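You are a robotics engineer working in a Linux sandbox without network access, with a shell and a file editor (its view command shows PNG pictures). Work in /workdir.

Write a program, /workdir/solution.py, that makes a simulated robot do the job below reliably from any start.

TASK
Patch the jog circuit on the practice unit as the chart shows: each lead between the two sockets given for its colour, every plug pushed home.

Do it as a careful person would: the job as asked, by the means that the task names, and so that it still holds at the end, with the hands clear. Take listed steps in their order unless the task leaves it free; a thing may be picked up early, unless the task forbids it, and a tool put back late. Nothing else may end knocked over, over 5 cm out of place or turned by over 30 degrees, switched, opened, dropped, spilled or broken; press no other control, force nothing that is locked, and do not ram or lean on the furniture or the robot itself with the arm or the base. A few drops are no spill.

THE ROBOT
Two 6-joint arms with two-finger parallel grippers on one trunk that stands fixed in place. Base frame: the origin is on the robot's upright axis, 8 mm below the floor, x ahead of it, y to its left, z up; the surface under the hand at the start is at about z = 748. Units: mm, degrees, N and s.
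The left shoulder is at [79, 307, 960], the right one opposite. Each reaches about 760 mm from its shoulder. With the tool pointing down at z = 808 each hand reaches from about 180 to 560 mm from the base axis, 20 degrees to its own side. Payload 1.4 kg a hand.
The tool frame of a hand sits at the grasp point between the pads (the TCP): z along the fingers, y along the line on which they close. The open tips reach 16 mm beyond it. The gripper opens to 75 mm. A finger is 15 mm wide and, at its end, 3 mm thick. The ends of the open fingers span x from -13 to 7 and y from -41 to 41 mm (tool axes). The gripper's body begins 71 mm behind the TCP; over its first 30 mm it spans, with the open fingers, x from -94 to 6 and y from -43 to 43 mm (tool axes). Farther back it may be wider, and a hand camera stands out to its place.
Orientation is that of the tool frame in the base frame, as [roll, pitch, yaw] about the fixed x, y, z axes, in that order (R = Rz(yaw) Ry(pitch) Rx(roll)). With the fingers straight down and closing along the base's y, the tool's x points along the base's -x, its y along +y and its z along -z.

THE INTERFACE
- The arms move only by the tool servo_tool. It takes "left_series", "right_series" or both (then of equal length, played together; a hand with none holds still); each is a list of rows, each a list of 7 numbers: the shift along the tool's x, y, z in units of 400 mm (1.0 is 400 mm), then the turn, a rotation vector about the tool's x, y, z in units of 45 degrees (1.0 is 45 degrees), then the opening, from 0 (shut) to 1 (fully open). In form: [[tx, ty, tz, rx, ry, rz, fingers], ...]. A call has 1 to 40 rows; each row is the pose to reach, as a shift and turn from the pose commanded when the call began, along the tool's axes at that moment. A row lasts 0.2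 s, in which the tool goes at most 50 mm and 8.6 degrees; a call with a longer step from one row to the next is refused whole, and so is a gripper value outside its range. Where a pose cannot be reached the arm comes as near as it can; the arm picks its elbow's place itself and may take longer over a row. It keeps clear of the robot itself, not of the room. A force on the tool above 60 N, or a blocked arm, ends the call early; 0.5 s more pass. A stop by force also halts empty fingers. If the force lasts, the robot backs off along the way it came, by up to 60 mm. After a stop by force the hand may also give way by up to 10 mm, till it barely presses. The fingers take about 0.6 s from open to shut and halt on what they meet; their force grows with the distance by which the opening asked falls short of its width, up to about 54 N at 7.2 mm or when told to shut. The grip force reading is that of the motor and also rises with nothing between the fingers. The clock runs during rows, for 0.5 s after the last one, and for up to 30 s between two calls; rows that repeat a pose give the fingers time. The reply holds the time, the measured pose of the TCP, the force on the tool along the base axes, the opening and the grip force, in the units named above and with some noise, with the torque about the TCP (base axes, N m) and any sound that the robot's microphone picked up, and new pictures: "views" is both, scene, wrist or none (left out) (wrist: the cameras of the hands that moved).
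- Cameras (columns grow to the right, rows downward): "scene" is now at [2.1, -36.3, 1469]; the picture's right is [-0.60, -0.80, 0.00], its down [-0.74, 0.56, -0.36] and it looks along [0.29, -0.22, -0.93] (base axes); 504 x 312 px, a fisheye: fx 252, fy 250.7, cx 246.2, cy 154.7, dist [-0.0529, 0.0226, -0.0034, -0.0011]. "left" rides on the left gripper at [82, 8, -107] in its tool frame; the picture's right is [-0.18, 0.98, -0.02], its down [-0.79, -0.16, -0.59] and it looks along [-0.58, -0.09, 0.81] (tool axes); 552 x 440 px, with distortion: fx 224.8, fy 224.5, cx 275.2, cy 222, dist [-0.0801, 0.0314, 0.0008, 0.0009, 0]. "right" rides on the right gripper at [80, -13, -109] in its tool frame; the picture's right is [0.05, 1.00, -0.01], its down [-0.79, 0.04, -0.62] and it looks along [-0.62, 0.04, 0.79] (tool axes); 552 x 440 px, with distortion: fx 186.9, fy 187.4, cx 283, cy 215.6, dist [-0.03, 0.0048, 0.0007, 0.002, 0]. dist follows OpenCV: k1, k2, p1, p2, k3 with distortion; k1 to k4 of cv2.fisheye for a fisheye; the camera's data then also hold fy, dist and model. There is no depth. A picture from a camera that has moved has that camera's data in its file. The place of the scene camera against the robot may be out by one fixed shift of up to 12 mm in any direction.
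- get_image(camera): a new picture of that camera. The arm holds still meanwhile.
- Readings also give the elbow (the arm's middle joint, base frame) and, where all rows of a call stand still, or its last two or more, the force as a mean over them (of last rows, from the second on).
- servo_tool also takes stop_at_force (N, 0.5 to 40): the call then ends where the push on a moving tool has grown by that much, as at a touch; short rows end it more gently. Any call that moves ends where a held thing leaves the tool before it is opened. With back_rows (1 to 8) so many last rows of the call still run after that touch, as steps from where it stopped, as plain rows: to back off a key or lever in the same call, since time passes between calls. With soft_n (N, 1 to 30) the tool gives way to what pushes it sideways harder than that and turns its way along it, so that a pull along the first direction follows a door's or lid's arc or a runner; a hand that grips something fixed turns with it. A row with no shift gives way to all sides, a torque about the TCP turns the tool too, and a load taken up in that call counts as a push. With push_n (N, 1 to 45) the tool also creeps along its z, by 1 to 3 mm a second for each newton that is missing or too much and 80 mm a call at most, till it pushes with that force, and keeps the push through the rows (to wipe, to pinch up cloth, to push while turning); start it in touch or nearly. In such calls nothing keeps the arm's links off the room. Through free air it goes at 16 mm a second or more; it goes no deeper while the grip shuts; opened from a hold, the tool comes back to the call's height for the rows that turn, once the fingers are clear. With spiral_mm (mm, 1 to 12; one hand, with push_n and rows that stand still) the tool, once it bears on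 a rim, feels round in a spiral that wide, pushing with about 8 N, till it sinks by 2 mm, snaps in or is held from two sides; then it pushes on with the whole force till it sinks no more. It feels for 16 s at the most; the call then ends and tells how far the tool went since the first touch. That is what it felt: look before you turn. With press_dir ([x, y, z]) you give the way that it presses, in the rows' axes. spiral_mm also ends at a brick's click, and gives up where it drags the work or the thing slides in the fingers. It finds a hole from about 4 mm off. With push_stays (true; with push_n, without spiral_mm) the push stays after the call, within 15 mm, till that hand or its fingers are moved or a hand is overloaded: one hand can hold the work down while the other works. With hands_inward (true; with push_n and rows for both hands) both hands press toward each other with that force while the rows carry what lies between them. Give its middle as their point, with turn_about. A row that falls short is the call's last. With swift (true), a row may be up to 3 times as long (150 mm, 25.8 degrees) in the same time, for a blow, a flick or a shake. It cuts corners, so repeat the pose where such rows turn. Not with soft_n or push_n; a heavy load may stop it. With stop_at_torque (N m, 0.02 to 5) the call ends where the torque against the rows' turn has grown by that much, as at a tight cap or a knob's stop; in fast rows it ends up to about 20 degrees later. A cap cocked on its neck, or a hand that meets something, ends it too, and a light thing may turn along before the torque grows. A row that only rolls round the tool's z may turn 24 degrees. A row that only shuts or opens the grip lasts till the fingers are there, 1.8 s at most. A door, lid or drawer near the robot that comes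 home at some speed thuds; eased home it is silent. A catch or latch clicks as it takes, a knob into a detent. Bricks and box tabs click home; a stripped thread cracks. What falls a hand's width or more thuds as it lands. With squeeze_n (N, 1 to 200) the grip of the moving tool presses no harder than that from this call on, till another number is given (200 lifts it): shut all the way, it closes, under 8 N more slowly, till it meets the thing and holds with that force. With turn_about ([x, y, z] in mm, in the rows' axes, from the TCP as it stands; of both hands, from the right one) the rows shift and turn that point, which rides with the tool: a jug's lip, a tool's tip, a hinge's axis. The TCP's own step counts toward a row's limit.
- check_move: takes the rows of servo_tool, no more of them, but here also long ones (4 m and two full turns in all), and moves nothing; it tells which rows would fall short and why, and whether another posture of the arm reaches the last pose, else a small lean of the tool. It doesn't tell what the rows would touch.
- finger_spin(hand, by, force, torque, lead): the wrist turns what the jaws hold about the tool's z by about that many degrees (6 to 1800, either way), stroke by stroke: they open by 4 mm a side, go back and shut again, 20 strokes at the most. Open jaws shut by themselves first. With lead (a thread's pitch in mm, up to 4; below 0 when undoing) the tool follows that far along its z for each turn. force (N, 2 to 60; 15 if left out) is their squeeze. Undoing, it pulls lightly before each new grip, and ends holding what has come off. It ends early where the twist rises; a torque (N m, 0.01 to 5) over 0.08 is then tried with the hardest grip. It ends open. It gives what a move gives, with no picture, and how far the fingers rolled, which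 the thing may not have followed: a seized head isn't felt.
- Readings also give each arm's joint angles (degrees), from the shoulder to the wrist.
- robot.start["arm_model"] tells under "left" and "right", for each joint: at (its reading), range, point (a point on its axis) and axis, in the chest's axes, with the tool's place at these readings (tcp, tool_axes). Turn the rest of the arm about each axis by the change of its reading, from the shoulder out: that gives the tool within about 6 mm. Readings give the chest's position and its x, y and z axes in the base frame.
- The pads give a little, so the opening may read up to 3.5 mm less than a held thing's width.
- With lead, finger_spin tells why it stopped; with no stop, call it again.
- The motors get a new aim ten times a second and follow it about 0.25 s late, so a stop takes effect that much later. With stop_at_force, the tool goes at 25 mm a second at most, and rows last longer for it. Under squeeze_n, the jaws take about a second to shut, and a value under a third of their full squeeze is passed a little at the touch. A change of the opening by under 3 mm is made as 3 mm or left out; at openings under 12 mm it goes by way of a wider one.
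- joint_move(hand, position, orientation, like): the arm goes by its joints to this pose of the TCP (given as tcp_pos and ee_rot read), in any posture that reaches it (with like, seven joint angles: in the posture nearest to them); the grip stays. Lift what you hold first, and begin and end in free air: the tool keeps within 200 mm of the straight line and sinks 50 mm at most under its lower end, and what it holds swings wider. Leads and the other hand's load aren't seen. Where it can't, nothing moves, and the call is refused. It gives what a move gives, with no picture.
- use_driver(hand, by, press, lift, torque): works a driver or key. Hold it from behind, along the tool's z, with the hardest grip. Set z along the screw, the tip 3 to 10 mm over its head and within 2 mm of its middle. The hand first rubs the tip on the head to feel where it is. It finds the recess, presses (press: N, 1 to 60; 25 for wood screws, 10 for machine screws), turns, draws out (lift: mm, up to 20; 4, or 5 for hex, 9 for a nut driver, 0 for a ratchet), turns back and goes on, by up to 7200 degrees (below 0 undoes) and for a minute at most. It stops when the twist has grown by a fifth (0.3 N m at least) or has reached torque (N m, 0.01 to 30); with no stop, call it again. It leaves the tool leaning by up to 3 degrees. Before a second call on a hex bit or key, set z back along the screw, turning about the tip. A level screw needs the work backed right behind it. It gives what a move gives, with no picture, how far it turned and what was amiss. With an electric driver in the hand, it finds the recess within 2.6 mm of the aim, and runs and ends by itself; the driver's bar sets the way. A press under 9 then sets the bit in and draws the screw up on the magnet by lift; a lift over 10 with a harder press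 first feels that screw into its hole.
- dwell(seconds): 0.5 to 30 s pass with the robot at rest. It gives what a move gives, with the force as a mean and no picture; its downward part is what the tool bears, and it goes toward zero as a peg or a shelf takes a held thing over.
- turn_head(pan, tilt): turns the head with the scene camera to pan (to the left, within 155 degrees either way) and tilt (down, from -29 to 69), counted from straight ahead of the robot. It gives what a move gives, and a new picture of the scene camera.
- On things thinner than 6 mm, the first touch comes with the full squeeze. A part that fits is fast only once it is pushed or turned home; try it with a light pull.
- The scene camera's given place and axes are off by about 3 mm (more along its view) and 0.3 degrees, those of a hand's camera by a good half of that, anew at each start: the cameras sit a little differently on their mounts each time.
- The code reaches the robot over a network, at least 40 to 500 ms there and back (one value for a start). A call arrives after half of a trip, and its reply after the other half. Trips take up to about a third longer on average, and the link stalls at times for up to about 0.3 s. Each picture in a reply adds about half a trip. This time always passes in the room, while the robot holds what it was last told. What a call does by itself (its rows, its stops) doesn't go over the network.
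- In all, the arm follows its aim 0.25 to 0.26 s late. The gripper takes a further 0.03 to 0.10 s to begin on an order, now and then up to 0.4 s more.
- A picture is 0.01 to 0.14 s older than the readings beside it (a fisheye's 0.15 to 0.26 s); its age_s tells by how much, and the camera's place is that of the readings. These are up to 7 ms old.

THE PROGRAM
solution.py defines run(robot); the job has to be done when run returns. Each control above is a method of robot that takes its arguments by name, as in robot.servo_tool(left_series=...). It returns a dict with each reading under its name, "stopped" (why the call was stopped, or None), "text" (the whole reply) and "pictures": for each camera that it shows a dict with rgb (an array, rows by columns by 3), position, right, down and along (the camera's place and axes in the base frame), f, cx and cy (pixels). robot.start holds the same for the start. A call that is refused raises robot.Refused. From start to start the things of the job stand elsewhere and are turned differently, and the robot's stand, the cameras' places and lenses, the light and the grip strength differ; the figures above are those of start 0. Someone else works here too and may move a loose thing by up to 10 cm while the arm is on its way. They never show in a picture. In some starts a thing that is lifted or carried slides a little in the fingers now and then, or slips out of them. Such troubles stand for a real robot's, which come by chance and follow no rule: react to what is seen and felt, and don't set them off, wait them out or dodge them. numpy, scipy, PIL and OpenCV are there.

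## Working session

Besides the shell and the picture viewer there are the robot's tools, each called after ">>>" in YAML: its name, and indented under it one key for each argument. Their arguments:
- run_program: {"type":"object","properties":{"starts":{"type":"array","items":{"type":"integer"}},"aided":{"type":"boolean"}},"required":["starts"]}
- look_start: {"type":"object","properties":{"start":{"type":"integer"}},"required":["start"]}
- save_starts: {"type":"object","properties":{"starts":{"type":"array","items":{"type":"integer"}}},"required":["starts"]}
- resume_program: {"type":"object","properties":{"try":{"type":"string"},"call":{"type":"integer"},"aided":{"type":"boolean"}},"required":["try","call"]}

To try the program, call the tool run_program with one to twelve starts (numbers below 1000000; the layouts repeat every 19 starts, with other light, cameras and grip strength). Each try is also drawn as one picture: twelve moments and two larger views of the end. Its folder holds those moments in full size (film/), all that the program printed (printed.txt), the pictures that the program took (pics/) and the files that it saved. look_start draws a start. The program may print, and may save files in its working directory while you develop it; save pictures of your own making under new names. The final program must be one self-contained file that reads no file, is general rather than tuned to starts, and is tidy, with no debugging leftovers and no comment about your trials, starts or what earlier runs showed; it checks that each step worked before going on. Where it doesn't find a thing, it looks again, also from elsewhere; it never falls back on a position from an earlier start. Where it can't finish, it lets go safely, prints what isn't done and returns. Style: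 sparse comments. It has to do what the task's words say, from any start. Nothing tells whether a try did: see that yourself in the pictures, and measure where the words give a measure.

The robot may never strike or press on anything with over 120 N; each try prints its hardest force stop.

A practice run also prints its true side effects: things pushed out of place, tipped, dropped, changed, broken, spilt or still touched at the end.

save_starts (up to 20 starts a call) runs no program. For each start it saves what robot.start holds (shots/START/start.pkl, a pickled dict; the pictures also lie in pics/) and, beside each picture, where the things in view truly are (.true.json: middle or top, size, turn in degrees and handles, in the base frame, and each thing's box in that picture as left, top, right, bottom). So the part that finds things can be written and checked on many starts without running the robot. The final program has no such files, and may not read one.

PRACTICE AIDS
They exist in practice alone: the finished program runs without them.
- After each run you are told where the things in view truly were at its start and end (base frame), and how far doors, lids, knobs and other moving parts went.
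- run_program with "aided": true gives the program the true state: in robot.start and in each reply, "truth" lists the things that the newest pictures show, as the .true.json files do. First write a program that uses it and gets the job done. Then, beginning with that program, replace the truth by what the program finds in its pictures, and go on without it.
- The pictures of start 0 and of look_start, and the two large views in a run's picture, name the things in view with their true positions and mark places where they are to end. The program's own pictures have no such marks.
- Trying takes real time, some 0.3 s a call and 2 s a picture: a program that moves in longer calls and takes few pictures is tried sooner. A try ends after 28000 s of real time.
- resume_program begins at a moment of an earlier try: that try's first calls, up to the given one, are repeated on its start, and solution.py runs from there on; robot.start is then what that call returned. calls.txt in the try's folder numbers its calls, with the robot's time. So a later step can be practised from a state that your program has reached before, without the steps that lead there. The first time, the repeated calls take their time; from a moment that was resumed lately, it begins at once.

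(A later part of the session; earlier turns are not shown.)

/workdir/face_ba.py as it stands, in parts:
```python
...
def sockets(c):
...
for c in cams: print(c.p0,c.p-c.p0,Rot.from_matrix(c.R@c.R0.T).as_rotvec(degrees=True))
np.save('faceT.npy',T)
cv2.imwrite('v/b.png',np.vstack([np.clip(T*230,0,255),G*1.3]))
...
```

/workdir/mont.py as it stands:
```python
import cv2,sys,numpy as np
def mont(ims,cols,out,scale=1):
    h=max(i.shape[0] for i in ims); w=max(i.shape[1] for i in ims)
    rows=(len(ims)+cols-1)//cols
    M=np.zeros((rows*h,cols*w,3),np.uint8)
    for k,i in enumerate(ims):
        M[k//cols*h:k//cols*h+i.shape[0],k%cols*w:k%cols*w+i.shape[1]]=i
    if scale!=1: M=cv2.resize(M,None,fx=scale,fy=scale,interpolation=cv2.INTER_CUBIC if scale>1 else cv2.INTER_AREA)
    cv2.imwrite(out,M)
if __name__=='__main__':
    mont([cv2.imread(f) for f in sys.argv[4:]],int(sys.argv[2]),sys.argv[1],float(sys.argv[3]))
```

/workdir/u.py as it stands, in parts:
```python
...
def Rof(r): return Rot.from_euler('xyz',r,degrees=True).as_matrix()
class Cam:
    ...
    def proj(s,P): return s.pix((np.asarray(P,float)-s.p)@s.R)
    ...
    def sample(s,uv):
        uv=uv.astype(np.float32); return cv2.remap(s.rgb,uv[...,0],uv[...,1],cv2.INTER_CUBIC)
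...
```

```bash
cd /workdir; mkdir -p src; python3 - <<'E'
import numpy as np, cv2, zlib, base64, textwrap
T=np.load('faceT.npy')  # u=-230+.25*i ; v=70-.25*j
def cut(res):
    U,V=np.meshgrid(np.arange(-200,200+1e-6,res),np.arange(36,-44-1e-6,-res))
    return cv2.remap(T,((U+230)*4).astype('f4'),((70-V)*4).astype('f4'),cv2.INTER_LINEAR),U,V
for res in (1,.8,.5):
    t,U,V=cut(res); b=(t<.6)&(abs(V)>12)
    d=b.copy(); d[1:]^=b[:-1]
    print(res,b.shape,len(base64.b64encode(zlib.compress(np.packbits(b).tobytes(),9))),len(base64.b64encode(zlib.compress(np.packbits(d).tobytes(),9))),len(base64.b64encode(zlib.compress(b.T.astype('u1').tobytes(),9))))
    import bz2,lzma
    print(len(base64.b64encode(bz2.compress(b.T.astype('u1').tobytes(),9))),len(base64.b64encode(bz2.compress(b.astype('u1').tobytes(),9))))
t,U,V=cut(.25); b=((t<.6)&(abs(V)>12)).astype('u1')
N,L,S,C=cv2.connectedComponentsWithStats(b)
for i in sorted(range(1,N),key=lambda i:(S[i,1]>100,S[i,0])): print(S[i,0]/4-200-.125,(S[i,0]+S[i,2])/4-200-.125,36-S[i,1]/4+.125,36-(S[i,1]+S[i,3])/4+.125,'|',end=' ')
print(); print(T[280,830:885].round(2))
E
cat > t3.py <<'E'
from u import *
F=np.array([[7,0,16],[7,3,16],[-8,0,16],[-8,3,16],[7,0,2],[7,8,2],[-21,0,2],[-21,8,2]])
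F2=np.array([[7,0,2],[7,8,2],[-21,0,2],[-21,8,2],[7,0,-71],[7,20,-71],[-3,32,-71],[-3,32,-50],[-45,25,-25],[-45,0,-25],[-94,32,-52],[-94,0,-52],[-94,32,-71]])
B=np.array([[x,y,z] for x in(-98,4) for y in(-43,43) for z in(-68,-95)])
ims=[]
l2=[r for r in pickle.load(open('runs/002_start3/log.pkl','rb')) if 'left' in r['pictures']]
for st,h in [(l2[1],'left'),(l2[4],'left'),(l2[7],'left'),(pickle.load(open('shots/0/start.pkl','rb')),'right')]:
    c=Cam(st['pictures'][h]); R=Rof(st[h+'_ee_rot']); p=np.array(st[h+'_tcp_pos']); w=st[h+'_grip_width']/2
    if h=='left': c.p=c.p+R@[1.5,-2.8,-1]
    im=cv2.resize((255*(c.rgb[...,::-1]/255.)**.6).astype('u1'),None,fx=2,fy=2,interpolation=cv2.INTER_CUBIC)
    for P in [(f+[0,w,0])*[1,s,1] for f in(F,F2) for s in(-1,1)]+[B]:
        cv2.polylines(im,[cv2.convexHull((c.proj(P@R.T+p)*2+.5).astype('i4'))],True,(0,0,255),1)
    ims.append(im[380:,200:950])
mont(ims,2,'v/a.png')
E
python3 t3.py
```

```text
1 (81, 401) 1256 1116 1492
1328 1268
0.8 (101, 501) 1760 1528 2000
1752 1696
0.5 (161, 801) 3312 2620 3468
2892 2820
-194.125 -187.375 30.375 20.625 | -186.375 -179.125 30.125 20.875 | -174.875 -166.375 30.125 20.625 | -153.875 -144.625 32.125 18.625 | -138.125 -126.125 32.125 18.875 | -112.875 -99.375 32.625 18.375 | -97.375 -87.375 32.625 18.375 | -72.375 -59.375 32.375 18.375 | -57.625 -47.625 32.625 18.375 | -32.125 -19.625 32.625 18.375 | -17.625 -7.875 32.625 18.375 | 7.875 20.375 32.375 18.375 | 21.625 31.625 32.625 18.375 | 49.375 59.375 32.625 18.375 | 61.125 70.875 32.625 18.375 | 89.625 99.375 32.375 18.375 | 100.625 110.625 32.625 18.375 | 129.625 139.125 32.375 18.625 | 140.125 150.125 32.625 18.375 | 169.375 179.125 32.625 18.375 | 180.125 191.375 32.625 18.375 | -191.125 -181.875 -28.125 -39.625 | -180.375 -170.625 -28.625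 -39.625 | -168.375 -159.375 -28.375 -39.375 | -157.625 -148.375 -28.375 -39.375 | -146.625 -138.375 -28.625 -39.625 | -138.625 -129.375 -28.375 -39.625 | -105.125 -91.375 -26.375 -41.625 | -89.625 -74.625 -26.375 -41.625 | -72.125 -68.875 -26.625 -41.375 | -66.125 -54.875 -26.625 -41.375 | -30.375 -18.875 -26.375 -41.625 | -17.125 -2.875 -26.375 -41.625 | -0.625 15.125 -26.375 -41.625 | 18.125 30.625 -26.375 -41.625 | 51.375 64.125 -26.375 -41.625 | 65.125 78.125 -26.625 -41.375 | 78.875 93.875 -26.375 -41.625 | 96.125 108.375 -26.625 -41.375 | 128.875 140.125 -27.375 -40.875 | 141.375 152.875 -27.375 -40.625 | 152.375 164.875 -27.375 -40.625 | 166.875 178.875 -27.375 -40.625 | 179.875 191.625 -27.375 -40.625 | 
[0.57 0.48 0.36 0.27 0.22 0.19 0.17 0.17 0.18 0.18 0.18 0.18 0.17 0.16
 0.16 0.17 0.2  0.26 0.35 0.45 0.53 0.55 0.52 0.45 0.38 0.32 0.28 0.26
 0.25 0.25 0.25 0.26 0.26 0.26 0.26 0.26 0.26 0.26 0.26 0.25 0.23 0.22
 0.21 0.22 0.25 0.33 0.47 0.63 0.78 0.9  0.97 0.99 1.   1.   1.  ]
```

View /workdir/v/a.png

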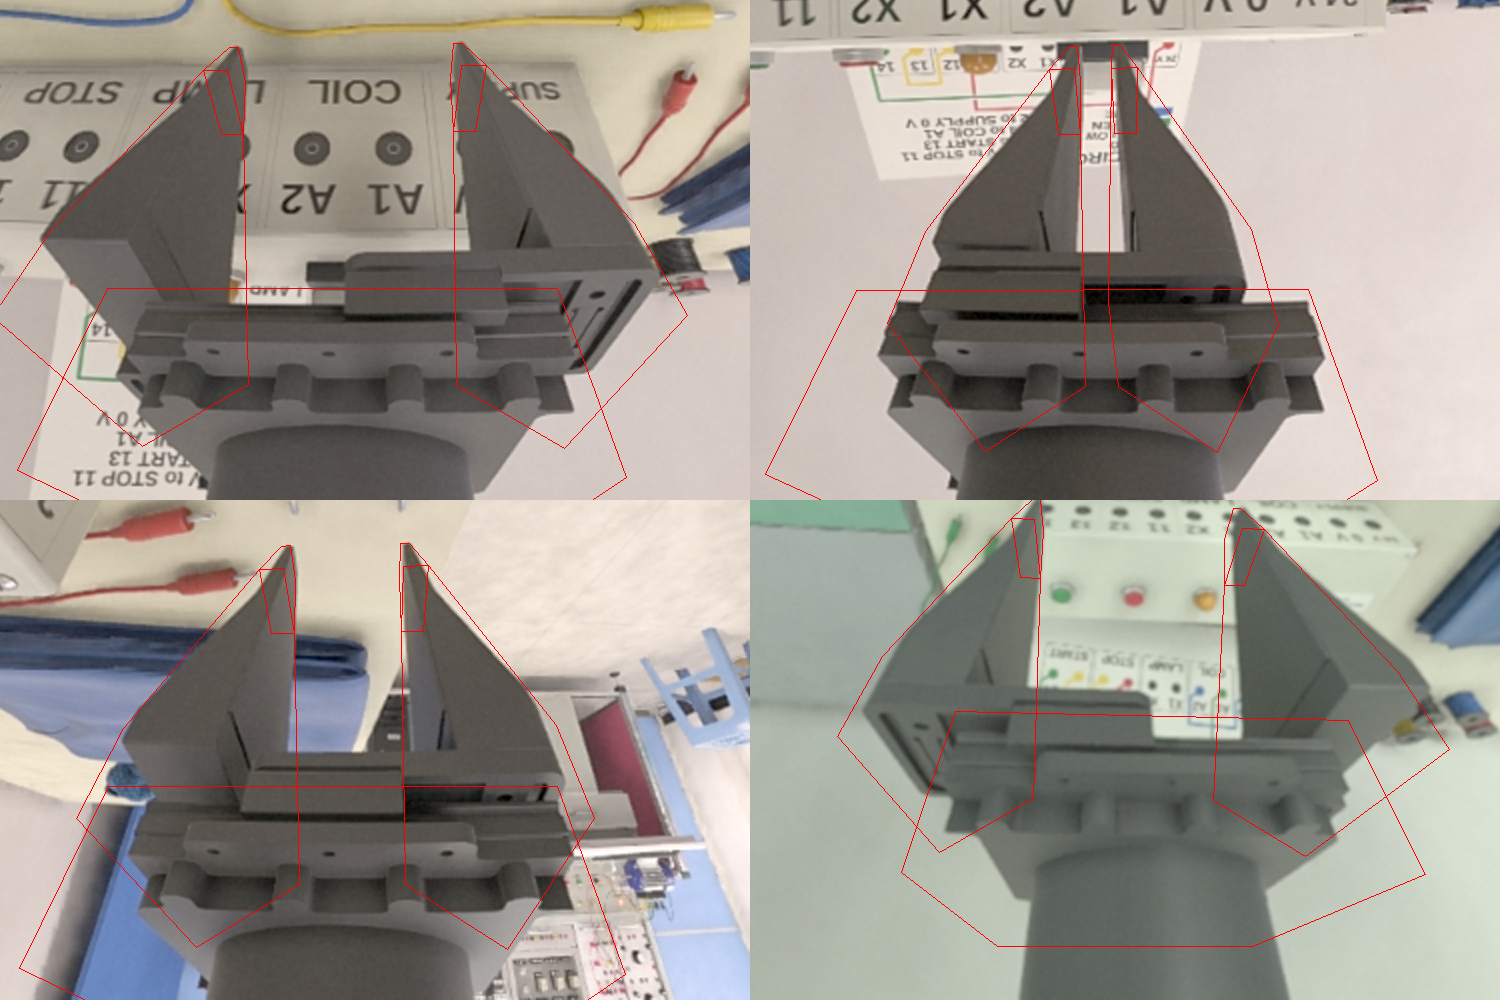

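```bash
cd /workdir; cat > t4.py <<'E'
from u import *
L=pickle.load(open('runs/003_start3/log.pkl','rb'))[:12]+[r for r in pickle.load(open('runs/002_start3/log.pkl','rb')) if 'left' in r['pictures']][4:7]
ba=pickle.load(open('ba_poses.pkl','rb'))
ims=[]
for i,u,w,a in[(0,-241,41,175),(1,-241,41,175),(2,-241,41,175),(6,214,58,6),(5,214,58,6)]:
    c=Cam(L[i]['pictures']['left']); c.p,c.R=ba[i]
    C=np.array([u/.982,-46,w/.982-2]); e=np.array([np.cos(np.radians(a)),0,np.sin(np.radians(a))*(1 if a<90 else -1)])
    n=np.cross(e,C-c.p); n/=np.linalg.norm(n); print(c.p,C)
    X,Y=np.meshgrid(np.arange(-50,40,.1),np.arange(-18,18,.1))
    im=c.sample(c.proj(C+X[...,None]*e+Y[...,None]*n))[...,::-1].copy()
    for x in range(0,900,50): im[::4,x]=(0,0,255) if x%100==0 else 0
    for y in range(30,360,50): im[y,::4]=0
    ims.append(im)
mont(ims,2,'v/a.png')
E
python3 t4.py
```

```text
[-149.7   124.83  213.85] [-245.42  -46.     39.75]
[-177.88   36.02  159.82] [-245.42  -46.     39.75]
[-119.15   35.44  158.95] [-245.42  -46.     39.75]
[120.85  34.32 156.18] [217.92 -46.    57.06]
[ 60.63  35.04 157.29] [217.92 -46.    57.06]
```

View /workdir/v/a.png

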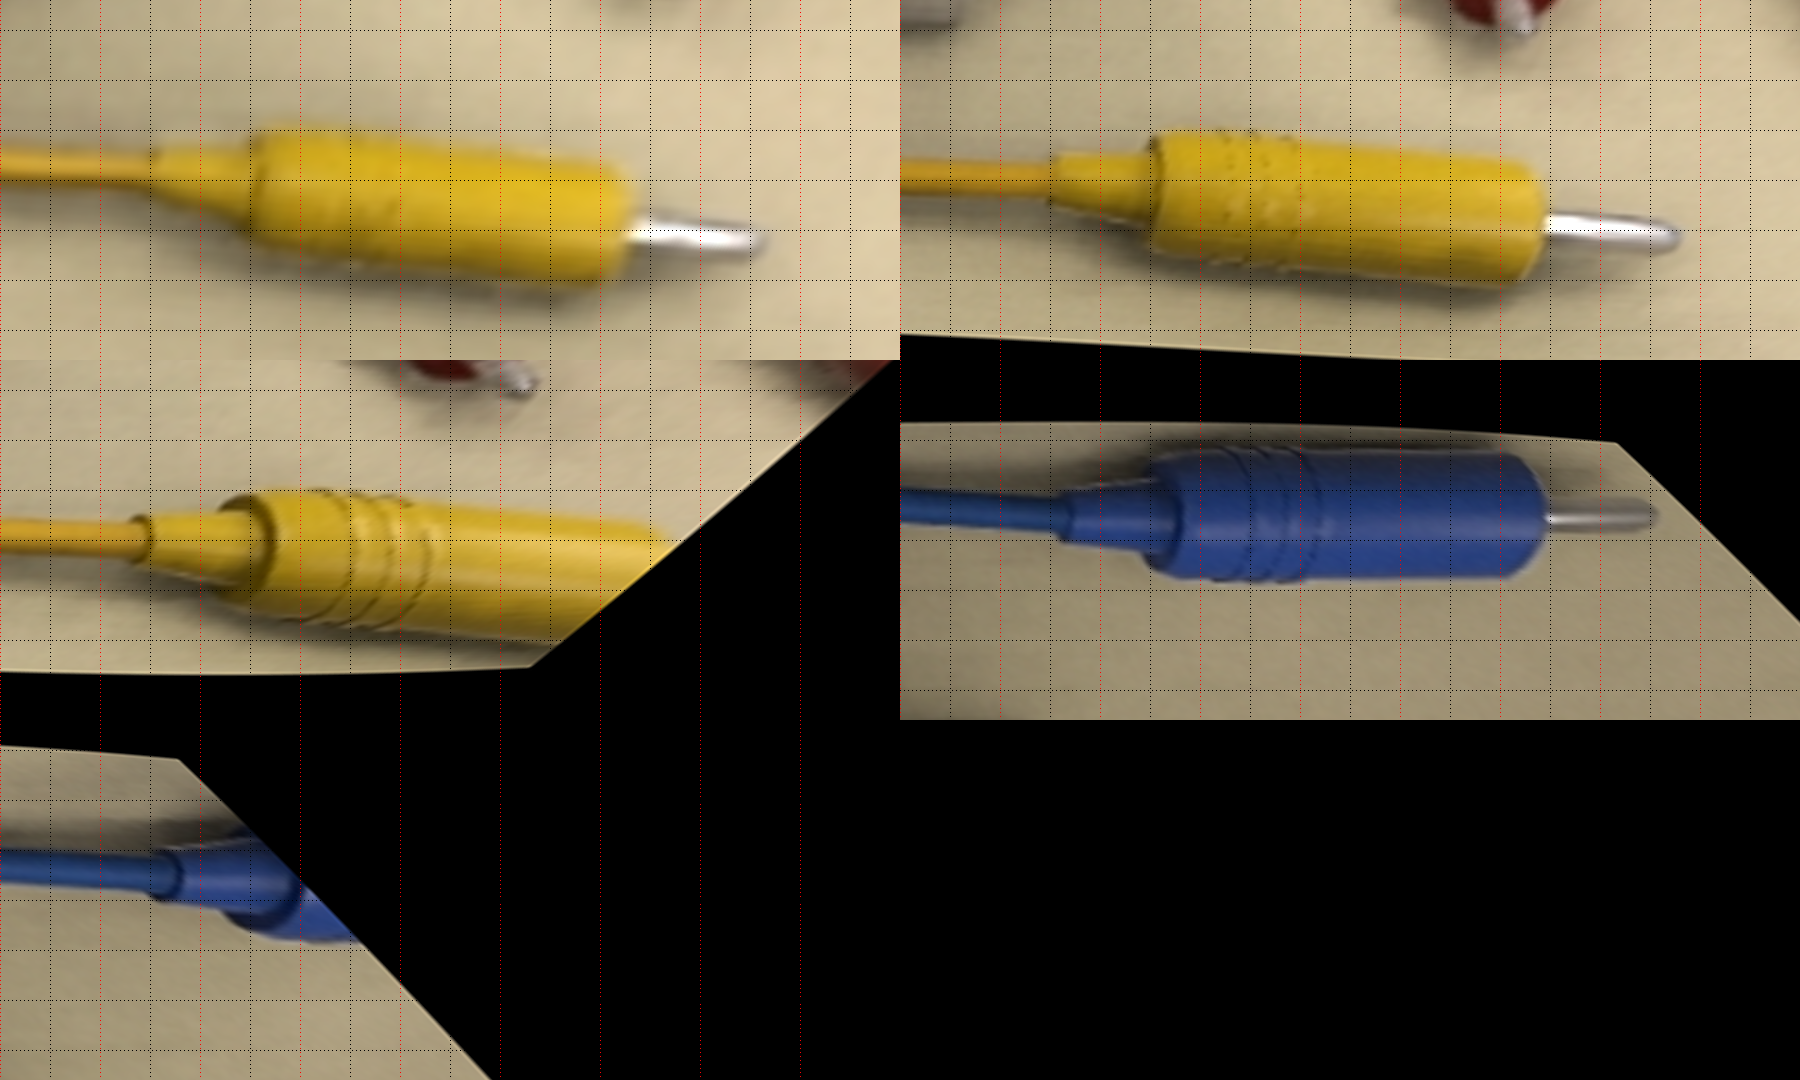

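```bash
cd /workdir; python3 - <<'E'
import numpy as np, cv2, zlib, base64, textwrap
T=np.load('faceT.npy')
U,V=np.meshgrid(np.arange(-199.5,200,1),np.arange(36,-44.1,-1))
t=cv2.remap(T,((U+230)*4).astype('f4'),((70-V)*4).astype('f4'),cv2.INTER_LINEAR)
b=(t<.58)&(abs(V)>12); print(b.shape)
s=base64.b64encode(zlib.compress(np.packbits(b).tobytes(),9)).decode()
open('lettering.txt','w').write('\n'.join('    "%s"'%l for l in textwrap.wrap(s,100)))
E
cat > src/10_base.py <<'E'
"""Patch the jog circuit: read the chart, then plug each lead into its two sockets."""
import base64
import itertools
import zlib

import cv2
import numpy as np
from scipy import ndimage
from scipy.optimize import least_squares
from scipy.spatial.transform import Rotation

SIDES = ("left", "right")
HUES = {"red": 355, "yellow": 50, "green": 145, "blue": 222}
UP = np.array([0.0, 0.0, 1.0])

# The unit and the plugs, in lengths where the socket pitch is 40; their true scale is measured.
# Unit frame: origin under the middle of the socket face, x into the unit, y to the left, z up.
SOCKETS = np.array([[0.0, 180 - 40 * k, 52.5] for k in range(10)])
UNIT_HALF, UNIT_DEPTH, UNIT_HEIGHT = 208.0, 126.0, 94.0
BARREL_RADIUS, BARREL_HALF, RELIEF_END, PIN_END = 6.35, 18.0, -28.0, 33.5
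# The words printed on the face: a 400 x 81 bitmap whose top row is 88.5 above the bench.
LETTERING = (
@LETTERING@
)

# The hand in tool axes; a finger's y counts outward from its pad.
FINGERTIP = np.array([7.0, 0.0, 16.0])
FINGER_PARTS = [
    np.array([[x, y, z] for x, t, z in part for y in (0, t)], float) for part in (
        [(7, 3, 16), (-8, 3, 16), (7, 7, 2), (-21, 7, 2)],
        [(7, 7, 2), (-21, 7, 2), (4, 20, -25), (-45, 20, -25)],
        [(4, 20, -25), (-45, 20, -25), (0, 31, -52), (-94, 31, -52), (0, 31, -71), (-94, 31, -71)])]


class Trouble(Exception):
    """A step did not work out."""


def frame(position=(0, 0, 0), rotation=None):
    T = np.eye(4)
    T[:3, 3] = position
    if rotation is not None:
        T[:3, :3] = rotation
    return T


def turn(vector):
    return cv2.Rodrigues(np.radians(np.asarray(vector, float)))[0]


def turn_vector(rotation):
    return Rotation.from_matrix(rotation).as_rotvec(degrees=True)


def nudge(step):
    return frame(step[:3], turn(step[3:]))


def difference(A, B):
    """The step, in A's axes, that leads from frame A to frame B."""
    D = np.linalg.inv(A) @ B
    return np.r_[D[:3, 3], turn_vector(D[:3, :3])]


def apply(T, points):
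    return np.asarray(points, float) @ T[:3, :3].T + T[:3, 3]


def unapply(T, points):
    return (np.asarray(points, float) - T[:3, 3]) @ T[:3, :3]


def shifted(T, shift):
    return frame(T[:3, 3] + shift, T[:3, :3])


def heading(yaw, pitch=0.0):
    """Axes whose x points along the given yaw, raised by pitch."""
    return turn([0, 0, yaw]) @ turn([0, -pitch, 0])


def hand_axes(yaw, tilt):
    """Fingers down, swung forward by tilt; the camera trails behind the yaw direction."""
    return heading(yaw, tilt) @ np.diag([-1.0, 1.0, -1.0])


def yaw_of(vector):
    return float(np.degrees(np.arctan2(vector[1], vector[0])))


def wrap(angle):
    return (angle + 180) % 360 - 180


def corners(low, high):
    return np.array(list(itertools.product(*zip(low, high))), float)


def disc(radius):
    return cv2.getStructuringElement(cv2.MORPH_ELLIPSE, (2 * int(radius) + 1,) * 2)


def finger_parts(width):
    return [(part + [0, width / 2, 0]) * [1, side, 1] for part in FINGER_PARTS for side in (-1, 1)]


class View:
    """A picture with its lens and its pose."""

    def __init__(self, picture):
        self.rgb = np.asarray(picture["rgb"], np.float32)
        self.grey = self.rgb.mean(-1)
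        u, _, v = np.linalg.svd(np.array([picture["right"], picture["down"], picture["along"]], float).T)
        self.pose = frame(picture["position"], u @ v)
        self.focal = np.array([picture["f"], picture.get("fy", picture["f"])], float)
        self.centre = np.array([picture["cx"], picture["cy"]], float)
        self.dist = np.r_[picture.get("dist", []), np.zeros(5)][:5]
        self.fisheye = picture.get("model") == "fisheye"
        self.clear = np.zeros(self.grey.shape, np.uint8)
        self.clear[2:-2, 2:-2] = 1

    def lens(self, points):
        x, y, z = np.moveaxis(points, -1, 0)
        d = self.dist
        if self.fisheye:
            r = np.hypot(x, y) + 1e-9
            t = np.arctan2(r, z)
            k = t * np.polyval([d[3], d[2], d[1], d[0], 1], t * t) / r
            return np.stack([x * k, y * k], -1) * self.focal + self.centre
        z = np.maximum(z, 1e-3)
        x, y = x / z, y / z
        r = x * x + y * y
        k = 1 + d[0] * r + d[1] * r * r + d[4] * r ** 3
        bent = np.stack([x * k + 2 * d[2] * x * y + d[3] * (r + 2 * x * x),
                         y * k + 2 * d[3] * x * y + d[2] * (r + 2 * y * y)], -1)
        valid = (r < 4.5) & (1 + 3 * d[0] * r + 5 * d[1] * r * r > 0.2)
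        return np.where(valid[..., None], bent * self.focal + self.centre, -999.0)

    def pixels(self, points):
        return self.lens(unapply(self.pose, points))

    def sample(self, points, *images):
        """The given images at the places where a grid of base points appears."""
        at = self.pixels(points).astype(np.float32)
        return [cv2.remap(image, at, None, cv2.INTER_LINEAR) for image in images]

    def cover(self, solids, margin=0):
        """The pixels on which the given convex solids appear."""
        mask = np.zeros(self.grey.shape, np.uint8)
        for solid in solids:
            at = self.pixels(solid)
            at = at[at[:, 0] > -900]
            if len(at) > 2:
                cv2.fillConvexPoly(mask, cv2.convexHull((at * 8).astype(np.int32)), 1, shift=3)
        return cv2.dilate(mask, disc(margin)) > 0


E
cat > src/20_face.py <<'E'
class Face:
    """Finds a camera's pose from the sockets and words on the unit's face."""
    MARGIN = 50

    def __init__(self):
        m = self.MARGIN
        words = np.unpackbits(np.frombuffer(zlib.decompress(base64.b64decode(LETTERING)), np.uint8))
        y, z = np.meshgrid(199.5 + m - np.arange(400 + 2 * m), 88.5 + m - np.arange(81 + 2 * m))
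        self.grid = np.stack([0 * y, y, z], -1)
        reach = np.min([np.hypot(y - s[1], z - s[2]) for s in SOCKETS], 0)
        ink = np.pad(words.reshape(81, 400), m) + np.clip(9.8 - reach, 0, 1)
        self.image = (1 - 0.8 * ink).astype(np.float32)
        self.patches = [(m + top, m + bottom, m + 40 * k + inset, m + 40 * k + 40 - inset)
                        for top, bottom, inset in ((1, 22, 4), (23, 50, 6), (59, 81, 1)) for k in range(10)]

    def flatten(self, view, camera):
        """The picture laid onto the face, for a camera pose in the unit's frame and lengths."""
        at = view.lens(unapply(camera, self.grid)).astype(np.float32)
        return (cv2.remap(view.grey, at, None, cv2.INTER_CUBIC),
                cv2.remap(view.clear, at, None, cv2.INTER_NEAREST), at)

    def blurred(self, at, top, bottom, left, right):
        row, col = (top + bottom) // 2, (left + right) // 2
        steps = np.array([at[row, col + 1] - at[row, col], at[row + 1, col] - at[row, col]])
        spread = np.clip(0.7 * np.linalg.norm(np.linalg.pinv(steps), axis=0), 0.5, 6)
        piece = cv2.GaussianBlur(self.image[top - 12:bottom + 12, left - 12:right + 12], (0, 0),
                                 sigmaX=float(spread[0]), sigmaY=float(spread[1]))
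        return piece[12:-12, 12:-12]

    def slide(self, view, camera, reach):
        """Shifts the camera along the face to where the whole print fits best."""
        m = self.MARGIN
        flat, clear, at = self.flatten(view, camera)
        paper = cv2.blur(cv2.morphologyEx(cv2.blur(flat, (3, 3)), cv2.MORPH_CLOSE, disc(12)), (5, 5))
        ink = np.clip(flat / (paper + 2), 0.3, 1)
        weight = clear.astype(np.float32)
        ink = (ink - cv2.blur(ink * weight, (25, 25)) / (cv2.blur(weight, (25, 25)) + 1e-3)) * weight
        model = cv2.GaussianBlur(self.image, (0, 0), 3.0 if view.fisheye else 1.5)
        model = (model - cv2.blur(model, (25, 25)))[m:-m, m:-m]
        edge = m - reach
        match = cv2.matchTemplate(cv2.GaussianBlur(ink, (0, 0), 1.2)[edge:-edge, edge:-edge], model,
                                  cv2.TM_CCORR_NORMED)
        _, score, _, (col, row) = cv2.minMaxLoc(np.nan_to_num(match))
        return shifted(camera, [0, col - reach, row - reach]), score

    def matches(self, view, camera, reach):
        flat, clear, at = self.flatten(view, camera)
        points, seen = [], []
        for top, bottom, left, right in self.patches:
            free = np.flatnonzero(clear[top:bottom, left:right].all(0))
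            if len(free) < 20 or free[-1] - free[0] >= len(free):
                continue
            left, right = left + free[0], left + free[-1] + 1
            match = cv2.matchTemplate(flat[top - reach:bottom + reach, left - reach:right + reach],
                                      self.blurred(at, top, bottom, left, right), cv2.TM_CCOEFF_NORMED)
            _, score, _, (col, row) = cv2.minMaxLoc(match)
            if score < 0.78 or min(row, col) == 0 or max(row, col) == 2 * reach:
                continue
            fine = [(a - c) / (2 * (a + c - 2 * b) - 1e-9)
                    for a, b, c in (match[row, col - 1:col + 2], match[row - 1:row + 2, col])]
            point = self.grid[(top + bottom) // 2, (left + right) // 2]
            points.append(point - [0.4 * (abs(point[2] - SOCKETS[0, 2]) < 5), 0, 0])
            seen.append(point - [0, col + fine[0] - reach, row + fine[1] - reach])
        points, seen = np.reshape(points, (-1, 3)), np.reshape(seen, (-1, 3))
        return points, view.lens(unapply(camera, seen))

    def locate(self, view, camera, reach):
        """The refined camera pose and its covariance, or None if too little of the face shows."""
        if camera[0, 3] > -40:
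            return None
        if reach:
            camera, _ = self.slide(view, camera, reach)
        loose = np.array([15, 15, 15, 4, 4, 4])
        for patch_reach in (7, 4, 2):
            points, seen = self.matches(view, camera, patch_reach)
            if len(points) < 6:
                return None

            def misfit(step):
                return np.r_[(view.lens(unapply(camera @ nudge(step), points)) - seen).ravel() / 0.2, step / loose]

            fit = least_squares(misfit, np.zeros(6), loss="soft_l1", x_scale=loose)
            fit = least_squares(misfit, fit.x, loss="cauchy", f_scale=2, x_scale=loose)
            camera = camera @ nudge(fit.x)
        good = np.hypot(*fit.fun[:-6].reshape(-1, 2).T) < 4
        words = abs(points[:, 2] - SOCKETS[0, 2]) > 5
        if good.sum() < 6 or good.mean() < 0.6 or (good & words).sum() < 4:
            return None
        self.last = (int(good.sum()), len(good), float(np.sqrt(np.mean(fit.fun[:-6] ** 2)) * .2))  # DEV
        return camera, np.linalg.inv(fit.jac.T @ fit.jac + np.diag(1.0 / loose ** 2))


E
cat > src/30_arm.py <<'E'
class Arm:
    """One arm's kinematics, and how its true pose differs from its readings."""
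    JOINTS = [0, 1, 3, 4, 5, 6]
    # Joint offsets, sag per N m, then shift and turn of the camera on its bracket.
    DOUBT = np.array([1, 1, 1, 2, 2, 2, .001, .12, .12, .8, .8, .001, 2, 2, 2, .2, .2, .2])

    def __init__(self, side, start):
        self.side = side
        model = start["arm_model"][side]
        chest = frame(start["chest position"], np.array(start["chest axes"], float).T)
        self.rest = np.array(model["at"])[self.JOINTS]
        self.range = np.array(model["range"])[self.JOINTS]
        self.points = apply(chest, np.array(model["point"])[self.JOINTS])
        axes = np.array(model["axis"])[self.JOINTS] @ chest[:3, :3].T
        self.axes = axes / np.linalg.norm(axes, axis=1, keepdims=True)
        self.tool = chest @ frame(model["tcp"], Rotation.from_matrix(np.array(model["tool_axes"]).T).as_matrix())
        tool, p, axes = self.chain([0, 0, 90, 0, 90, 0])
        wrist = np.r_[p[4, :2], p[5, 2]]
        self.base = np.r_[p[0, :2], p[1, 2]]
        self.wrist = unapply(tool, wrist)
        self.links = [np.linalg.norm(b - a) for a, b in zip([self.base, *p[1:4]], [*p[1:4], wrist])]
        self.crank = np.arctan2(p[3, 2] - p[2, 2], p[3, 0] - p[2, 0])
        self.signs = np.sign([axes[0, 2], axes[4, 2], axes[5, 0]])
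        self.errors = np.zeros(len(self.DOUBT))
        self.take_readings(start)
        self.command = self.read
        self.opening = self.width
        self.bracket = None

    def take_readings(self, reply):
        rotation = Rotation.from_euler("xyz", reply[self.side + "_ee_rot"], degrees=True).as_matrix()
        self.read = frame(reply[self.side + "_tcp_pos"], rotation)
        self.width = reply[self.side + "_grip_width"]
        self.force = np.array(reply.get(self.side + "_mean force", reply[self.side + "_contact_force"]), float)

    def chain(self, angles):
        """The tool frame, and a point on and the direction of each joint's axis."""
        T, points, axes = np.eye(4), [], []
        for point, axis, angle in zip(self.points, self.axes, np.asarray(angles) - self.rest):
            points.append(apply(T, point))
            axes.append(T[:3, :3] @ axis)
            R = turn(axis * angle)
            T = T @ frame(point - R @ point, R)
        return T @ self.tool, np.array(points), np.array(axes)

    def solve(self, T):
        offset, upper, fore, hand = self.links
        wrist = apply(T, self.wrist) - self.base
        swing = np.arctan2(wrist[1], wrist[0])
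        x, _, z = (turn([0, 0, -np.degrees(swing)]) @ T[:3, :3]).T
        dip = np.arctan2(-z[2], z[0])
        out = np.hypot(wrist[0], wrist[1]) - offset - hand * np.cos(dip)
        high = wrist[2] + hand * np.sin(dip)
        bend = np.arccos(np.clip((out ** 2 + high ** 2 - upper ** 2 - fore ** 2) / (2 * upper * fore), -1, 1))
        lean = np.arctan2(out, high) - np.arctan2(fore * np.sin(bend), upper + fore * np.cos(bend))
        elbow = bend + self.crank
        unrolled = -np.array([np.sin(dip), 0, np.cos(dip)])
        roll = np.arctan2(np.linalg.det([unrolled, x, z]), unrolled @ x)
        return np.degrees([self.signs[0] * swing, lean, elbow, dip - lean - elbow + np.pi / 2,
                           np.pi / 2 + self.signs[1] * np.arcsin(np.clip(z[1], -1, 1)), self.signs[2] * roll])

    def leeway(self, T):
        """How many degrees the tightest joint has left at this pose."""
        angles = self.solve(T)
        return min((angles - self.range[:, 0]).min(), (self.range[:, 1] - angles).min(), angles[2] - 25)

    def slack(self, angles, errors):
        tool, p, axes = self.chain(angles)
        centres = np.array([p[1], (p[1] + p[2]) / 2, (p[2] + p[3]) / 2, (p[3] + p[4]) / 2, p[5],
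                            apply(tool, [-40, 0, -70])])
        weights = np.array([0, 14, 10, 4.5, 4, 7]) / 1000
        levers = np.array([weights[i:] @ (centres[i:] - p[i]) for i in range(6)])
        return errors[:6] + errors[6:12] * (levers[:, 0] * axes[:, 1] - levers[:, 1] * axes[:, 0])

    def true(self, read, errors=None):
        angles = self.solve(read)
        moved = self.chain(angles + self.slack(angles, self.errors if errors is None else errors))[0]
        return read @ np.linalg.inv(self.chain(angles)[0]) @ moved

    def reading_for(self, T):
        read = T
        for _ in range(3):
            read = read @ np.linalg.inv(self.true(read)) @ T
        return read

    def mount(self, errors=None):
        errors = self.errors if errors is None else errors
        return frame(self.bracket[:3, 3] + errors[12:15], turn(errors[15:18]) @ self.bracket[:3, :3])


E
cat > build.py <<'E'
import glob,sys,re
mode=sys.argv[1] if len(sys.argv)>1 else 'dev'
s=''.join(open(f).read() for f in sorted(glob.glob('src/[0-9]*.py'))).replace('@LETTERING@',open('lettering.txt').read())
open('sol.py','w').write(s)
if mode=='final': s=''.join(l for l in s.splitlines(True) if not l.rstrip().endswith('# DEV')).rstrip()+'\n'
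elif mode=='lib': sys.exit()
else:
    if mode!='dev': s+=open(mode).read()
    s+=open('devtail.py').read()
open('solution.py','w').write(s)
E
cat > devtail.py <<'E'


_run = run
def run(robot):
    import pickle, traceback
    log = [('start', {}, robot.start)]
    class R:
        start = robot.start
        Refused = robot.Refused
        def __getattr__(self, name):
            def call(**kw):
                r = getattr(robot, name)(**kw)
                log.append((name, kw, r)); NOW[0] = len(log) - 1; NOW[1] = r.get('time', NOW[1]); NOW[2] = r.get('truth') or NOW[2]
                return r
            return call
    try:
        _run(R())
    except Exception:
        traceback.print_exc(); print(traceback.format_exc())
    finally:
        out = []
        for n, kw, r in log:
            r = dict(r); r['pictures'] = {k: dict(p, rgb=cv2.imencode('.png', np.asarray(p['rgb']))[1]) for k, p in r.get('pictures', {}).items()}
            out.append((n, kw, r))
        pickle.dump(out, open('log.pkl', 'wb'))
E
cat > src/15_dev.py <<'E'
NOW = [0, 0, None]  # DEV
np.set_printoptions(precision=1, suppress=True, linewidth=200)  # DEV
def dbg(*a):  # DEV
    print('[%d %.0fs]' % (NOW[0], NOW[1]), *[round(float(x), 2) if isinstance(x, (float, np.floating)) else x for x in a])  # DEV
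E
python3 build.py lib
cat > t5.py <<'E'
from sol import *
import pickle,time
st=pickle.load(open('shots/3/start.pkl','rb'))
arms={s:Arm(s,st) for s in SIDES}
face=Face()
for r in pickle.load(open('runs/002_start3/log.pkl','rb'))+pickle.load(open('runs/003_start3/log.pkl','rb'))[10:16]:
    for s,a in arms.items():
        a.take_readings(r); print(abs(a.solve(a.read)-np.array(r[s+'_joint angles'])[a.JOINTS]).max().round(2),end=' ')
    for k,p in r['pictures'].items():
        v=View(p)
        if k!='scene': v.clear[v.cover([apply(arms[k].read,x) for x in finger_parts(arms[k].width)+[corners([-98,-45,-95],[4,45,-56])]],3)]=0
        c=shifted(v.pose,[-453,-123,-732]); t=time.time(); o=face.locate(v,c,30)
        print(k,time.time()-t,face.slide(v,c,30)[1],o and (face.last,o[0][:3,3]-c[:3,3],np.sqrt(np.diag(o[1]))*10),end='')
    print()
E
python3 t5.py
```

```text
(81, 400)
0.04 0.08 
0.07 0.08 
0.06 0.06 
0.06 0.06 scene 0.09538507461547852 0.8166273832321167 ((26, 26, 0.08925445294119949), array([-17.8,   7.2,  10.3]), array([49.3, 49.5, 12.5,  3.4,  3.3,  0.8]))
0.1 0.06 left 0.07912611961364746 0.5392109155654907 ((15, 15, 0.05223167278625416), array([-3.1, -1.2,  7.5]), array([ 8.7, 13. ,  7.3,  2.4,  1.6,  0.5]))
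0.05 0.08 left 0.08144736289978027 0.5902968645095825 ((17, 17, 0.050264225113372675), array([-3.6,  0.3,  4.2]), array([2.7, 6.3, 2.5, 1.7, 0.6, 0.3]))
0.06 0.06 left 0.07798647880554199 0.539158821105957 ((18, 18, 0.05925765905497642), array([-3.6, -0.6,  3.9]), array([2.1, 4.4, 1.5, 1.4, 0.5, 0.2]))
0.06 0.08 left 0.07312965393066406 0.5784063339233398 ((21, 21, 0.05191321398733764), array([-4.9,  1. ,  0.8]), array([1.9, 4.1, 1.3, 1.3, 0.4, 0.2]))
0.09 0.08 left 0.08433151245117188 0.5722503662109375 ((30, 30, 0.05416532070114514), array([-5.5,  1.5, -1.8]), array([1.4, 3.4, 1.5, 1.1, 0.3, 0.2]))
0.1 0.08 left 0.08729171752929688 0.5640875101089478 ((30, 30, 0.049882220629674255), array([-4.8,  1.2, -1.4]), array([1.5, 3.3, 1.8, 1.1, 0.3, 0.2]))
0.08 0.06 left 0.08367490768432617 0.6708661913871765 ((27, 27, 0.039174113208996296), array([-3.4,  0.6, -2.6]), array([1.5, 3.6, 1.6, 1.1, 0.4, 0.2]))
0.04 0.06 
0.15 0.06 left 0.022060632705688477 0.37047937512397766 None
0.11 0.05 left 0.08592748641967773 0.36052045226097107 ((30, 30, 0.049314318706460775), array([-4. , -0.7,  3.6]), array([1.6, 2.4, 1.6, 0.8, 0.3, 0.2]))
0.15 0.05 left 0.07926535606384277 0.5827015042304993 ((30, 30, 0.050860897129391514), array([-5.1,  1. , -2.1]), array([2.1, 4.4, 2.8, 1.3, 0.4, 0.3]))
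0.1 0.05 left 0.0838932991027832 0.5510375499725342 ((27, 27, 0.0800083159780935), array([-0.6, -4.3,  6.2]), array([4.1, 8.3, 3.4, 1.6, 0.8, 0.3]))
0.1 0.05 
0.1 0.06 right 0.06885099411010742 0.43783003091812134 ((7, 7, 0.10546105454298321), array([-9.7, -8.7,  3.6]), array([20.8, 41.6, 30.5,  2.2,  4.2,  6.7]))
0.1 0.23 right 0.018680334091186523 0.3164026737213135 None
```

```bash
cd /workdir; cat > t6.py <<'E'
from sol import *
import pickle,glob
from mont import mont
def outline(at,px):
    hull=at[cv2.convexHull(at.astype(np.float32),returnPoints=False).ravel()]
    e=np.roll(hull,-1,0)-hull; n=e[:,::-1]*[1,-1]/(np.linalg.norm(e,axis=1,keepdims=True)+1e-9)
    return (px@n.T-(hull*n).sum(1)).max(1)
D=[]
for f in sorted(glob.glob('shots/*/start.pkl')):
    st=pickle.load(open(f,'rb'))
    for s in SIDES:
        a=Arm(s,st); v=View(st['pictures'][s]); v.pose=np.linalg.inv(a.read)@v.pose; D.append((v,a.width,f+s))
def model(v,w,sg,px,off,sh,blur):
    t0,t1,t2,i0,i1,i2=sh
    parts=[[[7,i0,16],[7,t0,16],[-8,i1,16],[7,t1,9],[-15,i1,9],[7,1,9]],[[7,t1-.3*(t1-t0),11.1],[-13,i1,11],[7,1,11],[7,t2,-5],[-28,i2,-5],[-28,t2,-5]]]
    d=np.min([outline(v.pixels((np.array(p)+[0,w/2,0])*[1,sg,1])+off,px) for p in parts],0)
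    return 1/(1+np.exp(np.clip(d/blur,-30,30)))
def win(v,w,sg,off):
    c=np.round(v.pixels([7,sg*(w/2+1.5),16])+off).astype(int)
    X,Y=np.meshgrid(np.arange(-10,11)+c[0],np.arange(-6,9)+c[1]); return np.c_[X.ravel(),Y.ravel()],v.grey[Y,X].ravel()
def res(v,w,sg,px,g,x,sh):
    m=model(v,w,sg,px,x[:2],sh,x[2]); A=np.c_[m,1-m]; k=np.linalg.lstsq(A,g,rcond=None)[0]; return (A@k-g)/g.std()
sh=np.array([3,5,10,0,0,0.])
for it in range(3):
    G=[]
    for v,w,n in D:
        for sg in(-1,1):
            x=np.array([0,0,.6])
            for _ in range(2):
                px,g=win(v,w,sg,x[:2]); r=least_squares(lambda x:res(v,w,sg,px,g,x,sh),x,bounds=([-8,-8,.2],[8,8,2])); x=r.x
            if r.fun.std()<.2: G.append((v,w,sg,px,g,x,n,r.fun.std()))
    def f(p):
        return np.concatenate([least_squares(lambda x:res(*g[:5],x,np.r_[p[:4],0,p[4]]),g[5],max_nfev=4).fun for g in G[::2]])
    if it<2: p=least_squares(f,sh[[0,1,2,3,5]]+.01,diff_step=.02,max_nfev=5).x; sh=np.r_[p[:4],0,p[4]]
    print(len(G),sh.round(2).tolist(),np.median([g[7] for g in G]))
O=[]
for a,b in zip(G,G[1:]):
    if a[6]==b[6]:
        v,w=a[:2]; P=np.array([[7,-w/2-1.5,14],[7,w/2+1.5,14]]); uv=v.pixels(P)+[a[5][:2],b[5][:2]]
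        r=least_squares(lambda d:(v.pixels(P-d)-uv).ravel(),np.zeros(3)); O.append(r.x); print(a[6],r.x,r.fun.round(2).tolist(),round(a[7],2),round(b[7],2),a[5][2].round(2))
print(np.mean(O,0),np.std(O,0))
E
time python3 t6.py
```

```text
5 [2.82, 3.96, 7.32, -0.08, 0.0, 0.01] 0.1818924175993473
27 [2.83, 4.05, 6.82, 0.11, 0.0, 0.02] 0.14485541333844468
29 [2.83, 4.05, 6.82, 0.11, 0.0, 0.02] 0.13666111699117728
shots/11/start.pklright [ 1.6  0.7 -0.7] [0.07, -0.36, -0.07, 0.38] 0.19 0.19 0.47
shots/12/start.pklright [-0.5  0.   2. ] [-0.0, -0.11, 0.0, 0.11] 0.15 0.14 0.43
shots/16/start.pklright [0.8 3.5 3.4] [-0.0, 0.02, 0.0, -0.02] 0.12 0.17 0.36
shots/18/start.pklleft [-0.1 -2.6 -0.5] [-0.0, -0.11, 0.0, 0.1] 0.15 0.11 0.39
shots/2/start.pklright [ 0.7 -1.8  0.5] [0.01, -0.18, -0.01, 0.18] 0.17 0.13 0.22
shots/3/start.pklright [-2.2  0.5 -2.1] [0.0, -0.01, -0.0, 0.01] 0.12 0.1 0.36
shots/41/start.pklright [ 0.1 -0.1  2. ] [0.01, -0.19, -0.01, 0.2] 0.11 0.08 0.51
shots/5/start.pklright [-0.1  1.7  2.1] [0.0, -0.03, -0.0, 0.03] 0.08 0.06 0.58
[0.  0.2 0.8] [1.1 1.8 1.7]
real	0m12.925s
user	0m12.772s
sys	0m0.292s
```

```bash
cd /workdir; cat >> t6.py <<'E'
ims=[]
for v,w,sg,px,g,x,n,e in sorted(G,key=lambda g:g[7])[:12]:
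    Y,Z=np.meshgrid(np.arange(-10,16,.1),np.arange(22,-16,-.1))
    at=(v.pixels(np.stack([Y*0+7,sg*(Y+w/2),Z],-1))+x[:2]).astype('f4')
    im=cv2.remap(v.rgb,at,None,cv2.INTER_CUBIC).clip(0,255).astype('u1')[...,::-1].copy()
    im[::4,::50]=(0,0,255); im[10::50,::4]=(0,0,255); ims.append(im)
mont(ims,6,'v/a.png')
E
python3 t6.py >/dev/null
```

```text
(no output)
```

View /workdir/v/a.png

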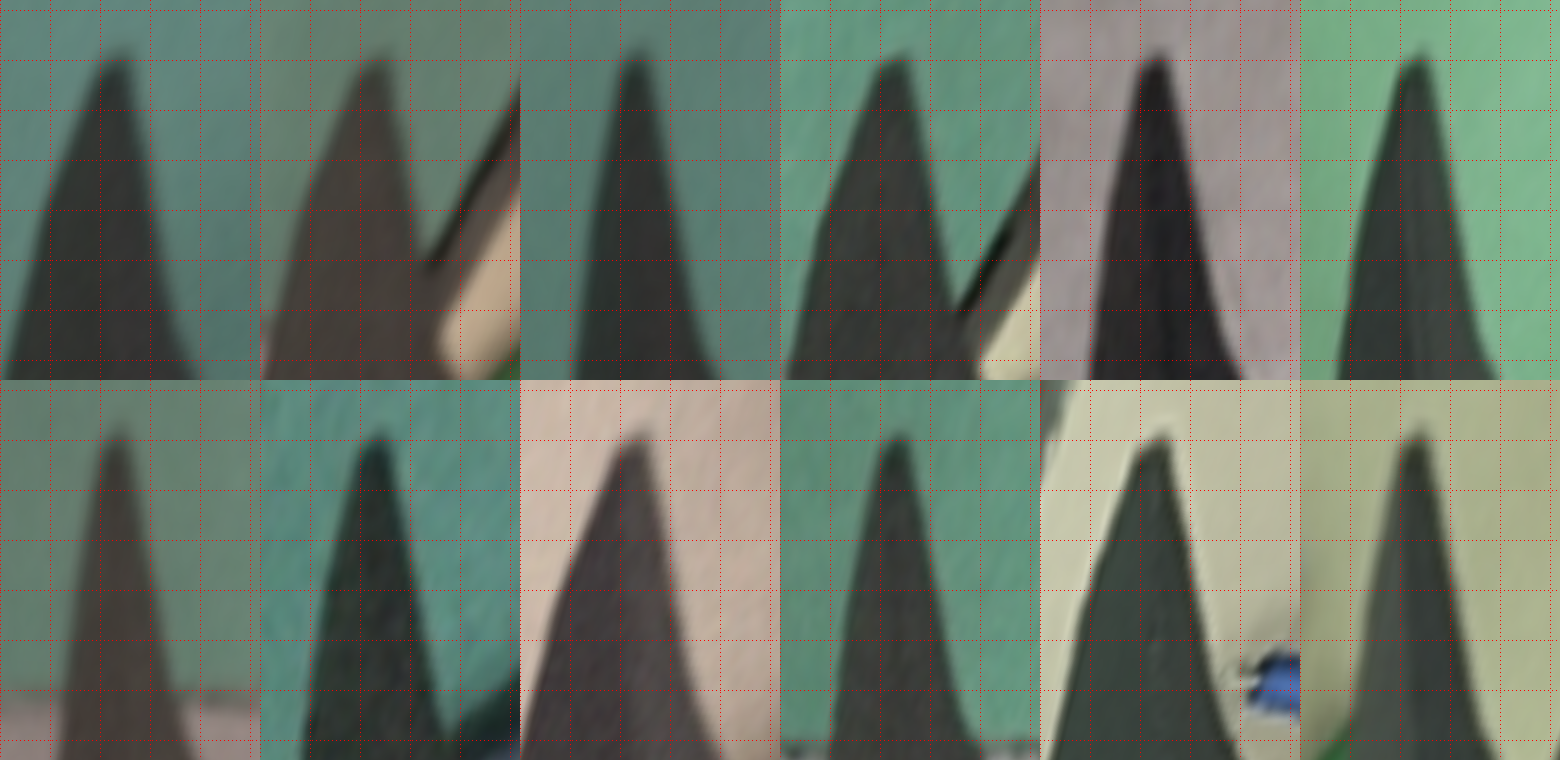

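```bash
cd /workdir; cat > t7.py <<'E'
from sol import *
import pickle,glob,json
from mont import mont
ims=[];st_={c:[] for c in HUES}
for s,h in [(0,'left'),(0,'right'),(4,'left'),(6,'left'),(6,'right'),(7,'left'),(7,'right'),(11,'left'),(11,'right'),(13,'left'),(13,'right'),(17,'left'),(17,'right'),(14,'right'),(15,'right'),(22,'left'),(22,'right'),(35,'left'),(37,'left'),(41,'left'),(12,'left'),(16,'left'),(19,'right'),(38,'right')]:
    st=pickle.load(open(f'shots/{s}/start.pkl','rb')); v=View(st['pictures'][h])
    T=[x for c in('left','right','scene') for x in json.load(open(f'shots/{s}/pics/000_{c}.true.json'))['things']]
    U=[x for x in T if x['name']=='practice unit']
    if not U: print(s); continue
    U=U[0]; F=frame([*U['centre'][:2],U['foot_top_z'][0]],heading(U['yaw']+90))@frame([-U['size'][1]/2,0,0])
    X,Y=np.meshgrid(np.arange(-110,-15,4.),np.arange(-200,200,4.))
    c,ok=v.sample(apply(F,np.stack([X,Y,X*0],-1)),v.rgb,v.clear); white=np.median(c[ok>0],0)
    hsv=cv2.cvtColor(((cv2.GaussianBlur(v.rgb,(0,0),.6)+6)/(white+6)).astype('f4'),cv2.COLOR_RGB2HSV)
    im=(v.grey[...,None]*[.4,.4,.4]).astype('u1')
    for n,col in zip(HUES,[(0,0,255),(0,255,255),(0,255,0),(255,100,0)]):
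        m=(abs(wrap(hsv[...,0]-HUES[n]))<(28 if n in('red','yellow') else 38))&(hsv[...,1]>.42)
        im[m]=col
        for x in T:
            if x['name']==n+' practice plug':
                q=v.pixels(x['centre']).astype(int)
                if q.min()<15: continue
                w=np.s_[q[1]-15:q[1]+15,q[0]-15:q[0]+15]; e=cv2.erode(m.astype('u1'),disc(1))[w]>0
                if e.sum()>20: st_[n].append([*np.median(np.c_[wrap(hsv[w][e][:,0]-HUES[n]),hsv[w][e][:,1:]*100],0),s])
    ims.append(im[:300])
mont(ims,4,'v/a.png',.85)
for n in st_: print(n,np.unique(np.round(st_[n]).astype(int),axis=0)[::3].tolist())
E
python3 t7.py
```

```text
red [[-8, 68, 100, 6], [-7, 67, 101, 6], [-3, 54, 79, 7], [-3, 60, 94, 13], [-2, 62, 106, 7], [1, 61, 81, 6], [3, 59, 87, 41], [6, 58, 71, 0], [11, 60, 64, 14]]
yellow [[-4, 68, 123, 6], [-2, 66, 106, 13], [-1, 55, 118, 38], [-1, 61, 119, 35], [-1, 65, 114, 13], [0, 53, 114, 7], [0, 61, 99, 4], [1, 48, 120, 11], [1, 52, 108, 7], [1, 62, 108, 41], [2, 65, 90, 0], [3, 70, 105, 7], [5, 65, 94, 14], [6, 60, 102, 19]]
green [[-12, 52, 61, 6], [-1, 50, 56, 13], [5, 48, 58, 12], [10, 55, 78, 15]]
blue [[-1, 58, 88, 17], [0, 62, 95, 6], [1, 61, 97, 13], [1, 63, 110, 13], [2, 61, 99, 17], [2, 62, 94, 6], [2, 62, 108, 13], [2, 68, 107, 22], [3, 59, 102, 7], [3, 61, 93, 0], [3, 67, 113, 7], [5, 56, 107, 41], [5, 63, 114, 19]]
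```

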